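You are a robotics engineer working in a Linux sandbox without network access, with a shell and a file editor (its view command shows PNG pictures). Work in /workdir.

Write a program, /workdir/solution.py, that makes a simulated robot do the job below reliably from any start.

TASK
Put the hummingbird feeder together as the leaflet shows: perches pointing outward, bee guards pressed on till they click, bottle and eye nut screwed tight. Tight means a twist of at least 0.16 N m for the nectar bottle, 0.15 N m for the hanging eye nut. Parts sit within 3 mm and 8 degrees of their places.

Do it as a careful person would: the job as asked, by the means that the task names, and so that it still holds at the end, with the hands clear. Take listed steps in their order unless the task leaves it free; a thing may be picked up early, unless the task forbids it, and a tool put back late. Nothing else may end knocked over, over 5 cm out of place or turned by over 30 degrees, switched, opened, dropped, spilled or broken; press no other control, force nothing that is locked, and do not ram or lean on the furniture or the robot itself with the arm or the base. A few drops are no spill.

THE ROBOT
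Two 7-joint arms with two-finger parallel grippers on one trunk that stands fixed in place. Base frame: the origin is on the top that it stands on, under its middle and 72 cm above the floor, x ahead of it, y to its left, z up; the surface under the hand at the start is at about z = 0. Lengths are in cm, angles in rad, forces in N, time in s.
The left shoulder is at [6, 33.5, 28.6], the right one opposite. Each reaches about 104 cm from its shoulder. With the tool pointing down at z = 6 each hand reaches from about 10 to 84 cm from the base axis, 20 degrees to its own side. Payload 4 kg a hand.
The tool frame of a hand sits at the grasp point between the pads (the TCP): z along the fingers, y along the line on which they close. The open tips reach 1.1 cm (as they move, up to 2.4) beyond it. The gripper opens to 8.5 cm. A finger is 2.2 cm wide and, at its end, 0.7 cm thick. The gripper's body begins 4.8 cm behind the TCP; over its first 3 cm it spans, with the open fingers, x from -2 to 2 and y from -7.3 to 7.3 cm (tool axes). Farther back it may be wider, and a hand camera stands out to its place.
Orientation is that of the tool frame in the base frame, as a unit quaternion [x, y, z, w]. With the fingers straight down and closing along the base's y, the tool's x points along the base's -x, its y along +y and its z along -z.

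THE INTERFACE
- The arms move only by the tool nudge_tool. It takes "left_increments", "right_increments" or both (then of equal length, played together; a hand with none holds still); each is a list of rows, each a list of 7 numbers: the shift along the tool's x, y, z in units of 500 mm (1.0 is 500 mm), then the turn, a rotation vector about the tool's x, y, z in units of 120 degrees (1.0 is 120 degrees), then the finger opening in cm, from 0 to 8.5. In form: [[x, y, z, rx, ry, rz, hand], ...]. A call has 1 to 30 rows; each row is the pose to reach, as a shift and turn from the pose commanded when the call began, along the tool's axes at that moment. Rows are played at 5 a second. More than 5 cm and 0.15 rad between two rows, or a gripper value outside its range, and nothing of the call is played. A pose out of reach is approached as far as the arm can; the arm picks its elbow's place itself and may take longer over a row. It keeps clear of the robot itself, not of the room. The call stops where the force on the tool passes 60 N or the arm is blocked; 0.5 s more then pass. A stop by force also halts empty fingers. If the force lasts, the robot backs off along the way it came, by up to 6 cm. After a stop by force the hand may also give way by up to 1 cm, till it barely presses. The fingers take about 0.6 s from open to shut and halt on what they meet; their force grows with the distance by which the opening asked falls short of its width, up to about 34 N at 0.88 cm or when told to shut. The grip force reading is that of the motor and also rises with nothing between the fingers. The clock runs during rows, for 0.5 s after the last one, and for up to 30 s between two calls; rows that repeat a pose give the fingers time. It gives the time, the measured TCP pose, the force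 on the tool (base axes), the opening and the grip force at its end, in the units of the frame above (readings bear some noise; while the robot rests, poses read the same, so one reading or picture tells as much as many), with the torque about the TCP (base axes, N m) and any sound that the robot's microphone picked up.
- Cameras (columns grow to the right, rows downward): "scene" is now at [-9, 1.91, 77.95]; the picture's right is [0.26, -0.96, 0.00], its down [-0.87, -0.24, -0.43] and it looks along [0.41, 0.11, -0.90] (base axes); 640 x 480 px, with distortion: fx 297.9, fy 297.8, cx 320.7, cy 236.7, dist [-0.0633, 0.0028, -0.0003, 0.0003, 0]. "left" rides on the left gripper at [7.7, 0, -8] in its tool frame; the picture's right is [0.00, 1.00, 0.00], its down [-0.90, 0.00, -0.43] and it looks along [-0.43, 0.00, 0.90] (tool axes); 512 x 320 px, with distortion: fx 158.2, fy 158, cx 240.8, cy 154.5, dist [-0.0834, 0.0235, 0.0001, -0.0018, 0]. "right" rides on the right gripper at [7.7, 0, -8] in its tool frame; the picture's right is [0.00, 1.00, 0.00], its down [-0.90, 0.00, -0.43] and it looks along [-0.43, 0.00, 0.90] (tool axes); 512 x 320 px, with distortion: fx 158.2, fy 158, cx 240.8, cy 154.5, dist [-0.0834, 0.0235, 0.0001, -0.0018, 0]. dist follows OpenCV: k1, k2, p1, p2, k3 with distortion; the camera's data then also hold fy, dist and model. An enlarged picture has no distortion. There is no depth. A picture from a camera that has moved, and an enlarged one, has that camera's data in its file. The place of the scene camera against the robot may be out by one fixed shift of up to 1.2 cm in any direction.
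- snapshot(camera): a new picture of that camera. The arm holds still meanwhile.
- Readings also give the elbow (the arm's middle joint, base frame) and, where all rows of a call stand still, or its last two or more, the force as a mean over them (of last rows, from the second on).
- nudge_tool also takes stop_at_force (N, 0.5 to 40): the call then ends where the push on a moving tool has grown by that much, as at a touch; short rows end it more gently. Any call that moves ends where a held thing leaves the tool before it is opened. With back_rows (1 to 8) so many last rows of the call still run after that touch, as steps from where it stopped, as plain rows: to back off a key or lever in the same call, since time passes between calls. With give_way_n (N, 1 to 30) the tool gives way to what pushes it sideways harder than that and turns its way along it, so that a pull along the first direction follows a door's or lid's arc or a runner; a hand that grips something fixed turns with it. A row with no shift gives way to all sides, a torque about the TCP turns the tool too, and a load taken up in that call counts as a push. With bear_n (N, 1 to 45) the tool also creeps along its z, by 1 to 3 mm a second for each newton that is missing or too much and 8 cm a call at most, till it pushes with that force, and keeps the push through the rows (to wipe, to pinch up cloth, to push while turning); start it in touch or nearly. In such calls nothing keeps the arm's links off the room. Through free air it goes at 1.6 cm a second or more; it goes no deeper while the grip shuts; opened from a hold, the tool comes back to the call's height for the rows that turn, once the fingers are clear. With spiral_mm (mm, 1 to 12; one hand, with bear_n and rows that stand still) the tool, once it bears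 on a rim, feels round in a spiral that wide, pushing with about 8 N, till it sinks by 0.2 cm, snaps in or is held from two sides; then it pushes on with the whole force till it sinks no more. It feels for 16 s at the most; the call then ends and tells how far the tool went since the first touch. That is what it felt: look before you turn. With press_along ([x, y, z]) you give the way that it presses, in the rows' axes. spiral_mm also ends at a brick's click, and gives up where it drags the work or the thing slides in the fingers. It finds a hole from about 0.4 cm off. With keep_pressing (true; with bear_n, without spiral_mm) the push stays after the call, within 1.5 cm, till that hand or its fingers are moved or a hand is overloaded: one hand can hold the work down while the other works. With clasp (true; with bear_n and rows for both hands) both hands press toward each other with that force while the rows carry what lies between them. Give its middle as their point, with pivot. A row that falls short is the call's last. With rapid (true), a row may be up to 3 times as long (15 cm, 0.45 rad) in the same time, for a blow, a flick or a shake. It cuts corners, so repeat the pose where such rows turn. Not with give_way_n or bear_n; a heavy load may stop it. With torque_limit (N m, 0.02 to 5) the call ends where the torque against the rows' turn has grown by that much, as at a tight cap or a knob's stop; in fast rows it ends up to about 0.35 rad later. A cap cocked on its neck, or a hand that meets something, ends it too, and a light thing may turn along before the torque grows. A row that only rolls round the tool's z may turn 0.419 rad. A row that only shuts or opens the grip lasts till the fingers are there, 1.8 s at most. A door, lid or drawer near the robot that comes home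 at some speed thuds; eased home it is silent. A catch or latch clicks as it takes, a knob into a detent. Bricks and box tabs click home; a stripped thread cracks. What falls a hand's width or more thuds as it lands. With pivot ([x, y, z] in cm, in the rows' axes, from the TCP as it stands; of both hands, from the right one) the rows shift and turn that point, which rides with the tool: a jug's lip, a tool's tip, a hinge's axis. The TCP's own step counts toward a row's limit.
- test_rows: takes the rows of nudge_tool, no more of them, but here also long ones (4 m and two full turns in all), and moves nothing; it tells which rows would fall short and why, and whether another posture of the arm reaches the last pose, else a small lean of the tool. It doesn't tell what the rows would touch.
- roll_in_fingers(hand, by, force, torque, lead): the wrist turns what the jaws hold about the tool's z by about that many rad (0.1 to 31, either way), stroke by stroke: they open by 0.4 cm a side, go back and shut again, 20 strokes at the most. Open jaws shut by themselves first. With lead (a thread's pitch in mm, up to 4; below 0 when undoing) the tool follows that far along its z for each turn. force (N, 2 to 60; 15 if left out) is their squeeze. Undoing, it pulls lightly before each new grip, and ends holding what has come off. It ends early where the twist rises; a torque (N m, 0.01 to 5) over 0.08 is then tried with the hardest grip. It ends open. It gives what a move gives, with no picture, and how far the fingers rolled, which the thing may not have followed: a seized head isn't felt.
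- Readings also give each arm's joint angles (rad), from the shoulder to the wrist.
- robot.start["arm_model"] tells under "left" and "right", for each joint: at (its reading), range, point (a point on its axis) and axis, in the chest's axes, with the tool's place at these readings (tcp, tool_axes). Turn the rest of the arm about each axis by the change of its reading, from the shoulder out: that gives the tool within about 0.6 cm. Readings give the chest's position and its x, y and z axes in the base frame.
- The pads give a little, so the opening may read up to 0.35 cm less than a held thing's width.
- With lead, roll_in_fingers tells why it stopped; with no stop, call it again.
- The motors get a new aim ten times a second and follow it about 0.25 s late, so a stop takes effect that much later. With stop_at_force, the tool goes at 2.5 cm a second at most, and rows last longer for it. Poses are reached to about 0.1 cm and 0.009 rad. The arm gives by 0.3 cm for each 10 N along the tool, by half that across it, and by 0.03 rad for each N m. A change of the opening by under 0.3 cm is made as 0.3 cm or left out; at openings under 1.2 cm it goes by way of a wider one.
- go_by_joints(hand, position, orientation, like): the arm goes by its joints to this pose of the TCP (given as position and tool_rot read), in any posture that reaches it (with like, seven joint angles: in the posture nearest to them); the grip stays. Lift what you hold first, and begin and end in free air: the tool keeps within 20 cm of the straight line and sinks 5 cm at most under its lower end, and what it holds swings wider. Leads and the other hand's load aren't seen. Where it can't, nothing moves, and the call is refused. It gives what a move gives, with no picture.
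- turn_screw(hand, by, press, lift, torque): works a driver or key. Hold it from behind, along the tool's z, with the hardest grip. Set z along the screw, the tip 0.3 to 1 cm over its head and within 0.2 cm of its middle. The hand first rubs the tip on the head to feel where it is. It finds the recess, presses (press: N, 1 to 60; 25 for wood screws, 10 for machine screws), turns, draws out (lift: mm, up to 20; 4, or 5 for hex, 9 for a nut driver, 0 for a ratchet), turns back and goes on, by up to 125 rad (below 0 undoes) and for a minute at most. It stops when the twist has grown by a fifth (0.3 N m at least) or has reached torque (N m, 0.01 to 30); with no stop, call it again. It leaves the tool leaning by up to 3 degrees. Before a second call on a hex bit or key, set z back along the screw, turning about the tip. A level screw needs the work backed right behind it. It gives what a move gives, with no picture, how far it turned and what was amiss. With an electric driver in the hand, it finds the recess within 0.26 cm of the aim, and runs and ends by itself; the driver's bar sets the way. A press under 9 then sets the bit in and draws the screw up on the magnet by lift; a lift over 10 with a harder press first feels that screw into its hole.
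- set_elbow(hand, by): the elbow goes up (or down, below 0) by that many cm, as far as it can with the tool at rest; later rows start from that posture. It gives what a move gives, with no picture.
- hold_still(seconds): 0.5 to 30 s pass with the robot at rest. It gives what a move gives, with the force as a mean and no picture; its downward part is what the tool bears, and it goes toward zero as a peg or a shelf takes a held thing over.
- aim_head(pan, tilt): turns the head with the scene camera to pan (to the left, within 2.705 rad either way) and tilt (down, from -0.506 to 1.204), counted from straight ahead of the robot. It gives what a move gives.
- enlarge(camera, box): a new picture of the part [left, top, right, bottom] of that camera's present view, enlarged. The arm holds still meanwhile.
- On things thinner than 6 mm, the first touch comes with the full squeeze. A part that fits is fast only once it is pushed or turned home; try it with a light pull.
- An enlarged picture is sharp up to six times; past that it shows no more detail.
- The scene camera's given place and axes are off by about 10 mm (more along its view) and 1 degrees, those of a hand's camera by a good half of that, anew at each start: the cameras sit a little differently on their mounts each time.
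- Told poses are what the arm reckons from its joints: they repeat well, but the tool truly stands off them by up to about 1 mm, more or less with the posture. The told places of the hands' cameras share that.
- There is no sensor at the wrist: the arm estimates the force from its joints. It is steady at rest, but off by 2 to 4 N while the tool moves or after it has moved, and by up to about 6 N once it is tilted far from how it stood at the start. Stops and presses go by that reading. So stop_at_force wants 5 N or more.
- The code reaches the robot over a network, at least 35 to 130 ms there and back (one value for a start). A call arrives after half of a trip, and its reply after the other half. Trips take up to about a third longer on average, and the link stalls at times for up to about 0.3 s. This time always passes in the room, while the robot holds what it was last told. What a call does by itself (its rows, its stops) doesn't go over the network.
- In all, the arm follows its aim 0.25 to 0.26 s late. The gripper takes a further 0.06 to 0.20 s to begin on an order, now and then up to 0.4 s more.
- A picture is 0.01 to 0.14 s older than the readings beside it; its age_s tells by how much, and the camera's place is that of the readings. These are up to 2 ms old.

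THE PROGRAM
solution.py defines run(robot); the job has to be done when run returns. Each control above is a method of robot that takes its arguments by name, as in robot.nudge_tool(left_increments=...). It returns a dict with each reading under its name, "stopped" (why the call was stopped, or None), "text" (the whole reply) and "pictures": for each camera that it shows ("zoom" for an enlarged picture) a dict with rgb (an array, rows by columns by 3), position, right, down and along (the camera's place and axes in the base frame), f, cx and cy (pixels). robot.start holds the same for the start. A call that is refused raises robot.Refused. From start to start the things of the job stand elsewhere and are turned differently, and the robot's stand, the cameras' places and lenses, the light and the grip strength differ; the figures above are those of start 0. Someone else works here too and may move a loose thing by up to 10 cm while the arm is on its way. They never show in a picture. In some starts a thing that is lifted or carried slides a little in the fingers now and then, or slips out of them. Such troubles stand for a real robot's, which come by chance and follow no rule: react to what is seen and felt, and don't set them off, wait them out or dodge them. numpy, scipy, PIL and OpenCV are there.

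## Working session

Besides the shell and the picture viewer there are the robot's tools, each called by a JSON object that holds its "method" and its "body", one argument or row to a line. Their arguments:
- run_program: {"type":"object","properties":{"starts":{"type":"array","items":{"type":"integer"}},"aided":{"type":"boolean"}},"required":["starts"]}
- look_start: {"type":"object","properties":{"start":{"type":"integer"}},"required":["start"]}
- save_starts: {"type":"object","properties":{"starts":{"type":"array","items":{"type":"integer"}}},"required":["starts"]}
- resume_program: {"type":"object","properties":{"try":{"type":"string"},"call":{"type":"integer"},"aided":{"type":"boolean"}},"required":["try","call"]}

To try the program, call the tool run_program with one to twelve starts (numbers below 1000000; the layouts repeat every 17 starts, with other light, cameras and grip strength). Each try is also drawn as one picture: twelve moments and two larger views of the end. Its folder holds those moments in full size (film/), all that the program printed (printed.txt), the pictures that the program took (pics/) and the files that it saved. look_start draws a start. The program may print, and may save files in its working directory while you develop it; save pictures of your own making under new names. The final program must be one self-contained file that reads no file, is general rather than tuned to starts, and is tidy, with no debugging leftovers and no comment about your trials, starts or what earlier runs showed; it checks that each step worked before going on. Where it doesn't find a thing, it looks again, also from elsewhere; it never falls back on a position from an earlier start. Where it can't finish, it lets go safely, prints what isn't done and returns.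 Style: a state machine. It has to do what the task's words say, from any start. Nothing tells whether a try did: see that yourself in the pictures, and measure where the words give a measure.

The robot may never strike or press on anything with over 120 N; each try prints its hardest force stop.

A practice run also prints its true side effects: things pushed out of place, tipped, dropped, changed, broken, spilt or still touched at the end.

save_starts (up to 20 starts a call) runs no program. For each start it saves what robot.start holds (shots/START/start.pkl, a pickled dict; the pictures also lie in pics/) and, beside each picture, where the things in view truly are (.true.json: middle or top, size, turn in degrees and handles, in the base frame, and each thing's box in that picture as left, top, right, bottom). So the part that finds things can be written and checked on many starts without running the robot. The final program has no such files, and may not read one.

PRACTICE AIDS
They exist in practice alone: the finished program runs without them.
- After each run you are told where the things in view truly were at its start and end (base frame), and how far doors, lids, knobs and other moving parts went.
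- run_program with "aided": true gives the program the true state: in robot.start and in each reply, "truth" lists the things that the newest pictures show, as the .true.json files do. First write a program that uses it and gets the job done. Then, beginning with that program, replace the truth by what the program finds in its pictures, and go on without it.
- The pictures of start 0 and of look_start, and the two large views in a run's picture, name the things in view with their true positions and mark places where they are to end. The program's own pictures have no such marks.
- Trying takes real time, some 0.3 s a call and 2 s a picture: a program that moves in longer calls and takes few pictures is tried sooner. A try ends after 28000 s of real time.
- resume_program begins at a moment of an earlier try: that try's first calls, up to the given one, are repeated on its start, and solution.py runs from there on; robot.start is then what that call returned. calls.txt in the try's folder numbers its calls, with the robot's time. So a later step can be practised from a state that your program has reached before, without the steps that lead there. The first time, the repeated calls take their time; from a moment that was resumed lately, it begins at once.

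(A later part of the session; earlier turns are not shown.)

```bash
cd /workdir && wc -l src/*.py && cat src/a_frames.py src/b_solids.py src/c_parts.py
```

```text
   124 src/a_frames.py
   104 src/b_solids.py
   193 src/c_parts.py
   176 src/d_kin.py
   400 src/e_vision.py
   351 src/f_finding.py
   197 src/g_robot.py
   187 src/h_world.py
   401 src/i_plan.py
   661 src/j_job.py
  2794 total
"""Assembles the hummingbird feeder in the leaflet's order.

Lengths are in cm, angles in rad; poses are 4 x 4 matrices in the base frame.
"""
import collections
import contextlib
import copy
import functools
import itertools

import cv2
import numpy as np
from scipy.optimize import least_squares
from scipy.sparse.csgraph import dijkstra
from scipy.spatial import cKDTree
from scipy.spatial.distance import cdist
from scipy.spatial.transform import Rotation

PI = np.pi
DEG = PI / 180
X, Y, Z = np.eye(3)
HANDS = ("left", "right")


class Trouble(Exception):
    """A step did not work out; the state machine decides what comes next."""


# ---------------------------------------------------------------- frames

def frame(rot=None, pos=None):
    pose = np.eye(4)
    if rot is not None:
        pose[:3, :3] = rot
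    if pos is not None:
        pose[:3, 3] = pos
    return pose


def shift(x, y=None, z=None):
    return frame(pos=x if y is None else (x, y, z))


def turn(vector):
    return frame(Rotation.from_rotvec(vector).as_matrix())


def turn_about(vector, point):
    return shift(point) @ turn(vector) @ shift(-np.asarray(point))


def inverse(pose):
    return np.linalg.inv(pose)


def carry(pose, points):
    """Points given in the frame (or frames) `pose`, in the base frame."""
    return np.asarray(points, float) @ np.swapaxes(pose[..., :3, :3], -1, -2) + (
        pose[..., None, :3, 3] if pose.ndim > 2 else pose[:3, 3])


def norm(vector):
    return np.sqrt(np.einsum("...i,...i", vector, vector))


def unit(vector):
    vector = np.asarray(vector, float)
    return vector / np.maximum(norm(vector), 1e-12)[..., None]


def cross(a, b):
    a, b = np.asarray(a), np.asarray(b)
    return a[..., [1, 2, 0]] * b[..., [2, 0, 1]] - a[..., [2, 0, 1]] * b[..., [1, 2, 0]]


def rotvec(rot):
    return Rotation.from_matrix(rot).as_rotvec()


def gap(a, b):
    """Distance and angle between two poses."""
    return norm(a[:3, 3] - b[:3, 3]), norm(rotvec(a[:3, :3].T @ b[:3, :3]))


def angle(a, b):
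    return np.arccos(np.clip(np.sum(unit(a) * unit(b), axis=-1), -1, 1))


def wrap(value, period=2 * PI):
    return (value + period / 2) % period - period / 2


def swing(a, b):
    """The least rotation that takes direction a to direction b."""
    axis = cross(a, b)
    if norm(axis) < 1e-9:
        axis = cross(a, X if abs(unit(a)[0]) < 0.9 else Y)
    return turn(unit(axis) * angle(a, b))


def blend(a, b, share):
    """The pose that lies a share of the way from a to b."""
    rot = Rotation.from_rotvec(share * rotvec(a[:3, :3].T @ b[:3, :3])).as_matrix()
    return frame(a[:3, :3] @ rot, a[:3, 3] + share * (b[:3, 3] - a[:3, 3]))


def between(a, b, step, turn_step=0.12):
    """Evenly spaced poses after a, up to b."""
    length, twist = gap(a, b)
    count = int(max(1, np.ceil(length / step - 1e-6), np.ceil(twist / turn_step - 1e-6)))
    return [blend(a, b, (k + 1) / count) for k in range(count)]


def heading(pose):
    return np.arctan2(pose[1, 0], pose[0, 0])


def pointing(azimuth, lean=0.0):
    """Tool orientation with the fingers leaning from straight down toward the azimuth.

    For a positive lean the camera is underneath, for a negative one on top.
    """
    return turn(Z * azimuth) @ turn(Y * (PI - lean))


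# ---------------------------------------------------------------- solids

def skin(rings):
    """The closed mesh over rings of points, each counter-clockwise seen from the next."""
    rings = np.asarray(rings, float)
    count, around = rings.shape[:2]
    here = np.arange(count * around).reshape(count, around)
    beside = np.roll(here, -1, axis=1)
    quads = np.stack([here[:-1], beside[:-1], beside[1:], here[1:]], -1).reshape(-1, 4)
    return rings.reshape(-1, 3), np.vstack([quads[:, :3], quads[:, [0, 2, 3]]])


def lathe(profile, sides=24, scale=1.0):
    """A profile of (radius, height) turned about z, listed up the outside and down the inside."""
    phi = np.arange(sides) * 2 * PI / sides
    return skin([np.column_stack([r * scale * np.cos(phi), r * scale * np.sin(phi), np.full(sides, z)])
                 for r, z in profile])


def prism(outline, bottom, top, bevel=0.0):
    """A convex counter-clockwise outline drawn up along z."""
    outline = np.asarray(outline, float)
    middle = outline.mean(axis=0)
    inset = outline - bevel * np.sign(outline - middle)
    levels = [(0 * outline + middle, bottom), (inset, bottom), (outline, bottom + bevel),
              (outline, top - bevel), (inset, top), (0 * outline + middle, top)]
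    return skin([np.column_stack([ring, np.full(len(ring), z)]) for ring, z in levels])


def block(xs, ys, zs, bevel=0.0):
    (x0, x1), (y0, y1), b = xs, ys, bevel
    return prism([(x0 + b, y0), (x1 - b, y0), (x1, y0 + b), (x1, y1 - b),
                  (x1 - b, y1), (x0 + b, y1), (x0, y1 - b), (x0, y0 + b)], *zs, bevel)


def placed(pose, mesh):
    return carry(pose, mesh[0]), mesh[1]


def rod(start, end, radius, sides=12):
    """A capsule."""
    along = np.subtract(end, start)
    arc = np.linspace(0, PI / 2, 4)
    profile = [(radius * np.sin(a), -radius * np.cos(a)) for a in arc]
    profile += [(radius * np.cos(a), norm(along) + radius * np.sin(a)) for a in arc]
    return placed(shift(start) @ swing(Z, along), lathe(profile, sides))


def hoop(radius, wire, sides=16):
    arc = np.arange(13) * PI / 6
    return lathe(zip(radius + wire * np.cos(arc), wire * np.sin(arc)), sides)


def repeated(count, *meshes):
    return [placed(turn(Z * 2 * PI * k / count), mesh) for k in range(count) for mesh in meshes]


def thinned(points, spacing):
    cells = np.floor(points / spacing + 0.5).astype(np.int64) @ [1 << 40, 1 << 20, 1]
    return points[np.unique(cells, return_index=True)[1]]


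class Solid:
    """A shape made of closed meshes, with the edges that a camera can see of it."""

    def __init__(self, *meshes, spacing=0.3):
        points, faces, count = [], [], 0
        for corners, triangles in meshes:
            _, first, merged = np.unique(corners.round(5) + 0.0, axis=0, return_index=True, return_inverse=True)
            points.append(corners[first])
            faces.append(merged.ravel()[triangles] + count)
            count += len(first)
        self.points, faces = np.vstack(points), np.vstack(faces)
        a, b, c = self.points[faces].transpose(1, 0, 2)
        normals = cross(b - a, c - a)
        real = norm(normals) > 1e-8
        self.faces, self.normals = faces[real], unit(normals[real])
        ends = np.sort(self.faces[:, [0, 1, 1, 2, 2, 0]].reshape(-1, 2), axis=1)
        order = np.lexsort(ends.T)
        twin = np.flatnonzero((ends[order[1:]] == ends[order[:-1]]).all(axis=1))
        sides = np.column_stack([order[twin], order[twin + 1]]) // 3
        bend = angle(self.normals[sides[:, 0]], self.normals[sides[:, 1]])
        bent = bend > 1e-3
        self.edges, self.sides, self.sharp = ends[order[twin]][bent], sides[bent], bend[bent] > 40 * DEG
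        self.low, self.high = self.points.min(axis=0), self.points.max(axis=0)
        self.middle = (self.low + self.high) / 2
        self.radius = norm(self.points - self.middle).max()
        self.cloud = self.surface(spacing)

    def surface(self, spacing):
        """Points spread evenly over the faces."""
        corners = self.points[self.faces]
        steps = np.ceil(2 * norm(corners - np.roll(corners, 1, axis=1)).max(axis=1) / spacing).astype(int)
        cloud = []
        for count in np.unique(steps):
            i, j = np.triu_indices(count + 1)
            cloud.append((np.column_stack([i, j - i, count - j]) / count @ corners[steps == count]).reshape(-1, 3))
        return thinned(np.vstack(cloud), spacing)

    def facing(self, eye):
        """Which faces are turned toward a point given in the solid's frame."""
        return np.sum((eye - self.points[self.faces[:, 0]]) * self.normals, axis=1) > 0


# ---------------------------------------------------------------- the things on the table

USUAL, RESTING, LEANING = range(3)


class Grip:
    """A way to pinch a part: the closing axis, the places that the pads should cover, and the width.

    Only an exact grip is good enough for putting the part on the feeder.
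    """

    def __init__(self, axis, places, width, exact=True):
        self.axis, self.places, self.width, self.exact = unit(axis), np.array(places, float), width, exact


def round_grips(width, heights, count=12, spread=0.0, off_centre=0.0, exact=True):
    """Grips across the z axis, from evenly spaced sides."""
    return [Grip(turn(Z * a)[:3, 0], carry(turn(Z * a), [(off_centre * (-1) ** k, y, z) for z in heights
                                                       for y in {-spread, 0.0, spread}]), width, exact)
            for k, a in enumerate(np.arange(count) * 2 * PI / count)]


class Kind:
    """A sort of thing. Its z axis points up when it is assembled.

    period: the turn about z that leaves it looking the same, 0 if any does.
    rests: the (tilt, spin) angles in degrees at which it lies on a table, the handiest first.
    leans: other tilts at which it may be found.
    drops: how far it may be tipped from its handiest rest and still fall back when it is let go.
    inner: the weight of the edges inside its silhouette.
    """

    def __init__(self, name, meshes, colour=None, count=1, period=2 * PI, rests=((0, 0),), leans=(),
                 drops=(), grips=(), inner=1.0, spacing=0.25):
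        self.name, self.colour, self.count, self.period = name, colour, count, period
        self.grips, self.inner = list(grips), inner
        self.solid = Solid(*meshes, spacing=spacing)
        self.tree = cKDTree(self.solid.cloud)
        self.spacing, self.paints = spacing, [(colour, self.solid)]
        self.girth = norm(self.solid.points[:, :2]).max()
        self.balls = np.pad(thinned(self.solid.cloud, self.solid.radius / 3.5), ((0, 0), (0, 1)), constant_values=0.1)
        self.twins = [turn(Z * a) for a in np.arange(0, 2 * PI - 0.01, period or PI / 6)]
        self.rests = [turn(Y * tilt * DEG) @ turn(Z * spin * DEG) for tilt, spin in rests]
        self.drops = [[turn(turn(Z * a)[:3, 1] * tip * DEG) @ self.rests[0] for a in np.arange(16 if tip else 1) * PI / 8]
                      for tip in drops]
        spins = np.arange(0, period, PI / 6) if period > PI / 2 else [0.0]
        tipped = [turn(Y * tilt * DEG) @ turn(Z * spin) for tilt in leans for spin in spins]
        self.attitudes, self.ranks = [], []
        for k, lie in enumerate(self.rests + tipped):
            span = max(period, 0.1) if abs(lie[2, 2]) > 0.999 else 2 * PI
            yaws = np.arange(0, span - 0.01, np.clip(0.8 / self.solid.radius, 4 * DEG, 15 * DEG))
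            self.attitudes += [self.lowered(turn(Z * yaw) @ lie) for yaw in yaws]
            self.ranks += [USUAL if k == 0 else RESTING if k < len(rests) else LEANING] * len(yaws)
        self.attitudes = np.array(self.attitudes)

    def lowered(self, pose, level=0.0):
        """The pose, moved up or down until the lowest point is at a level."""
        return shift(0, 0, level - carry(pose, self.solid.points)[:, 2].min()) @ pose

    def twin_near(self, pose, other):
        """Of the poses that look like the given one, the nearest to another."""
        rot = pose[:3, :3].T @ other[:3, :3]
        spin = np.arctan2(rot[1, 0] - rot[0, 1], rot[0, 0] + rot[1, 1])
        return pose @ turn(Z * (spin - wrap(spin, self.period) if self.period else spin))

    def at_rest(self, pose):
        """The nearest pose in which it would lie on the table, and how far it has to tip for that."""
        up = pose[2, :3]
        ups = [(rest @ twin)[2, :3] for rest in self.rests for twin in self.twins]
        if self.period < PI / 2:
            ups = [np.r_[unit(up[:2] + 1e-9) * norm(other[:2]), other[2]] for other in ups]
        nearest = min(ups, key=lambda other: angle(up, other))
        tip = rotvec(swing(pose[:3, :3] @ nearest, Z)[:3, :3])
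        return self.lowered(turn_about(tip, carry(pose, self.solid.middle)) @ pose), norm(tip)


def pipe(inner, outer, bottom, top, sides=24):
    return lathe([(inner, bottom), (outer, bottom), (outer, top), (inner, top), (inner, bottom)], sides)


def disc(radius, bottom, top, sides=24):
    return lathe([(0, bottom), (radius, bottom), (radius, top), (0, top)], sides)


def basin_meshes():
    dish = lathe([(0, 0), (7.02, 0), (7.02, 2.0), (6.62, 2.0), (6.62, 0.3), (1.6, 0.3), (1.6, 3.4),
                  (1.32, 3.4), (1.32, 1.0), (0, 1.0)], 48)
    tube = lathe([(0, 0.25), (0.37, 0.25), (0.37, 3.9), (0.3, 4.08), (0.17, 4.08), (0.17, 4.05), (0, 4.05)], 16)
    socket = lathe([(0, 0), (0.72, 0), (0.72, 1.8), (0.44, 1.8), (0.325, 1.65), (0.325, 0.4), (0, 0.4)],
                   4, np.sqrt(2))
    return [dish] + repeated(5, placed(shift(TUBE_CIRCLE, 0, 0), tube),
                             placed(shift(SOCKET_CIRCLE, 0, 0) @ turn(Z * PI / 4), socket))


def cover_meshes():
    plate = lathe([(1.9, 0), (7.2, 0), (7.2, 0.35), (2.3, 0.35), (2.3, 1.4), (1.9, 1.4), (1.9, 0)], 48)
    return [plate] + repeated(5, placed(shift(TUBE_CIRCLE, 0, 0), disc(0.485, 0.34, 0.355, 16)))


def flower_meshes():
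    phi = np.arange(40) * PI / 20
    aside = wrap(phi, FIFTH) / (PI / 5)
    notch = 0.2 * aside ** 2 + 0.05 * aside ** 4
    rings = [(0.575, 0), (1.68 - 1.1 * notch, 0), (1.825 - notch, 0.2), (1.905 - notch, 0.37), (1.905 - notch, 0.89),
             (0.91, 0.775), (0.91, 0.9), (0.575, 0.9), (0.45, 0.77), (0.45, 0.13), (0.575, 0)]
    return [skin([np.column_stack([r * np.cos(phi), r * np.sin(phi), z + 0 * phi]) for r, z in rings])]


def guard_meshes():
    arc, around = np.linspace(0, PI, 9)[:, None], np.arange(10) * PI / 5
    out = 0.083 * np.cos(around)
    rib = skin(np.stack([(0.767 + out) * np.cos(arc), 0.083 * np.sin(around) + 0 * arc,
                         0.7 + (0.865 + out) * np.sin(arc)], -1))
    return [pipe(0.79, 0.856, 0, 0.7)] + [placed(turn(Z * k * PI / 4), rib) for k in range(4)]


def perch_meshes():
    return [block((-0.635, 0.635), (-0.635, 0.635), (0, 1.29), 0.08),
            block((-0.29, 0.29), (-0.29, 0.29), (-1.2, 0.1), 0.05),
            block((0, 3.4), (-0.24, 0.24), (0.36, 0.84), 0.07), rod((3.4, -1.5, 0.6), (3.4, 1.5, 0.6), 0.3)]


def perch_grips():
    face = [(x, 0, z) for x in (-0.35, 0.35) for z in (0.4, 0.9)]
    shaft = [(x, 0, 0.6) for x in (1.2, 1.85, 2.5)]
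    ends = [(1.53, y, 0.6) for y in (-0.4, 0, 0.4)]
    return ([Grip(axis, face, 1.3) for axis in (Y, -Y)]
            + [Grip(axis, shaft, 0.5, exact=False) for axis in (Y, -Y, Z, -Z)]
            + [Grip(axis, ends, 4.35, exact=False) for axis in (X, -X)])


def nut_meshes():
    return [lathe([(0, 0.9), (0.51, 0.9), (0.51, 0), (1.18, 0), (1.18, 1.11), (0, 1.11)]),
            placed(shift(0, 0, 2.6) @ turn(Y * PI / 2), hoop(1.2, 0.233))]


def nut_grips():
    eye = [(0, y, z) for y in (-0.8, 0.8) for z in (1.8, 2.6, 3.4)]
    return ([Grip(axis, eye, 0.47) for axis in (X, -X)]
            + [Grip(axis, [(0, 0, z) for z in (0.3, 0.55, 0.8)], 2.37, exact=False) for axis in (X, -X, Y, -Y)]
            + [Grip(axis, [(0, 0, z) for z in (2.3, 2.6, 2.9)], 2.87, exact=False) for axis in (Y, -Y)])


def bottle_meshes():
    body = lathe([(0, 0), (1.15, 0), (1.15, 1.39), (2.12, 1.39), (2.12, 1.79), (1.35, 1.79), (2.5, 3.57),
                  (2.745, 4.05), (2.745, 12.2), (2.65, 12.5), (2.33, 12.71), (2.33, 13.29), (0, 13.29)], 32)
    return [body] + [pipe(2.7, 2.76, 5.83 + 1.53 * k, 5.95 + 1.53 * k, 32) for k in range(4)]


def rack_meshes():
    posts = [block((-0.88, 0.88), (0.82, 2.58), (0.5, 2.6)), block((-0.8, 0.8), (-0.75, -0.25), (0.5, 2.95))]
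    return [block((-15.45, 15.45), (-2.93, 2.93), (0, 1.1))] + [
        placed(shift(6.6 * k, 0, 0), post) for k in range(-2, 3) for post in posts]


TUBE_CIRCLE, SOCKET_CIRCLE, FIFTH = 4.7, 8.15, 2 * PI / 5
STUD = disc(0.365, 13.25, 16.42, 16)
TUMBLED = np.arange(20, 180, 20)

BASIN = Kind("basin", basin_meshes(), "white", period=FIFTH)
COVER = Kind("cover", cover_meshes(), "red", period=FIFTH, leans=(10, 20), grips=round_grips(4.6, (0.8, 1.2), 20))
COVER.paints.append(("white", Solid(disc(1.9, 0, 1.4), *repeated(5, placed(shift(TUBE_CIRCLE, 0, 0), disc(0.4, 0, 2.1, 8))))))
FLOWER = Kind("flower", flower_meshes(), "white", 5, FIFTH, ((0, 0), (180, 0)), TUMBLED, (0, 30, 50, 62),
              round_grips(3.6, (0.65,), 10, 0.7, 0.09) + round_grips(3.6, (0.42,), 10, 0, 0.09, exact=False),
              spacing=0.15)
GUARD = Kind("bee guard", guard_meshes(), "gold", 5, PI / 4, ((0, 0), (90, 0), (117, 0)), (20, 40, 60, 140, 160, 180),
             (0, 12, 24), round_grips(1.7, (0.3, 0.5, 0.7), 16), inner=0.5, spacing=0.1)
PERCH = Kind("perch", perch_meshes(), "green", 5, rests=((23.5, 0), (174, 0), (88, 108), (88, -108)), leans=TUMBLED,
             drops=(0, 15, 28, 45), grips=perch_grips(), inner=0.3, spacing=0.15)
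BOTTLE = Kind("bottle", bottle_meshes() + [STUD], "red", period=0, rests=((90, 0), (0, 0)), leans=(70, 80, 100, 110),
              grips=round_grips(5.55, (10.2, 10.8, 11.4)) + round_grips(5.55, (7.4, 8.0, 8.6)), spacing=0.35)
BOTTLE.paints += [("gold", Solid(STUD)), ("white", BOTTLE.solid)]
MOAT = Kind("ant moat", [lathe([(0.45, 0), (2.25, 0), (2.66, 2.15), (2.38, 2.15), (2.0, 0.3), (0.9, 0.3), (0.9, 2.0),
                                (0.57, 2.0), (0.45, 1.85), (0.45, 0)], 32)],
            "green", period=0, rests=((0, 0), (180, 0)), leans=TUMBLED, drops=(0, 25, 45, 57),
            grips=round_grips(5.3, (1.5, 1.8, 2.1)) + round_grips(5.3, (1.67,), exact=False))
MOAT.paints.append(("white", MOAT.solid))
NUT = Kind("eye nut", nut_meshes(), "gold", period=PI, rests=((0, 0), (109, 0)), leans=TUMBLED, drops=(0, 12, 24),
           grips=nut_grips(), spacing=0.15)
RACK = Kind("rack", rack_meshes(), "wood", inner=0.5, spacing=0.35)
STAND = Kind("stand", [block((-3.55, 3.55), (-3.55, 3.55), (0, 1.1)), pipe(1.3, 2.4, 0.5, 2.75)], "wood",
             period=PI / 2, inner=0.5, spacing=0.3)
SHEET = turn(Y * PI / 6)
LEAFLET = Kind("leaflet", [placed(SHEET, block((0, 0.3), (-21.2, 21.2), (0, 30.3))),
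                           block((0, 18.8), (-21.2, 21.2), (0, 0.2))], inner=0.0, spacing=1.0)
LEAFLET.paints = [(colour, LEAFLET.solid) for colour in ("red", "green", "gold", "wood", "white")]
TABLE_SIZE = np.array([123.5, 86.0])
TABLE = Kind("table", [block(*np.outer(TABLE_SIZE, [-0.5, 0.5]), (-0.05, 0))], period=PI, inner=0.0, spacing=10)
PARTS = (COVER, FLOWER, GUARD, PERCH, BOTTLE, MOAT, NUT)
SEE_THROUGH = (BOTTLE, MOAT)
DECKS = {COVER: 0.35, RACK: 1.1, STAND: 1.1}
BY_SIZE = (COVER, BOTTLE, RACK, STAND, MOAT, FLOWER, PERCH, NUT, GUARD)
```

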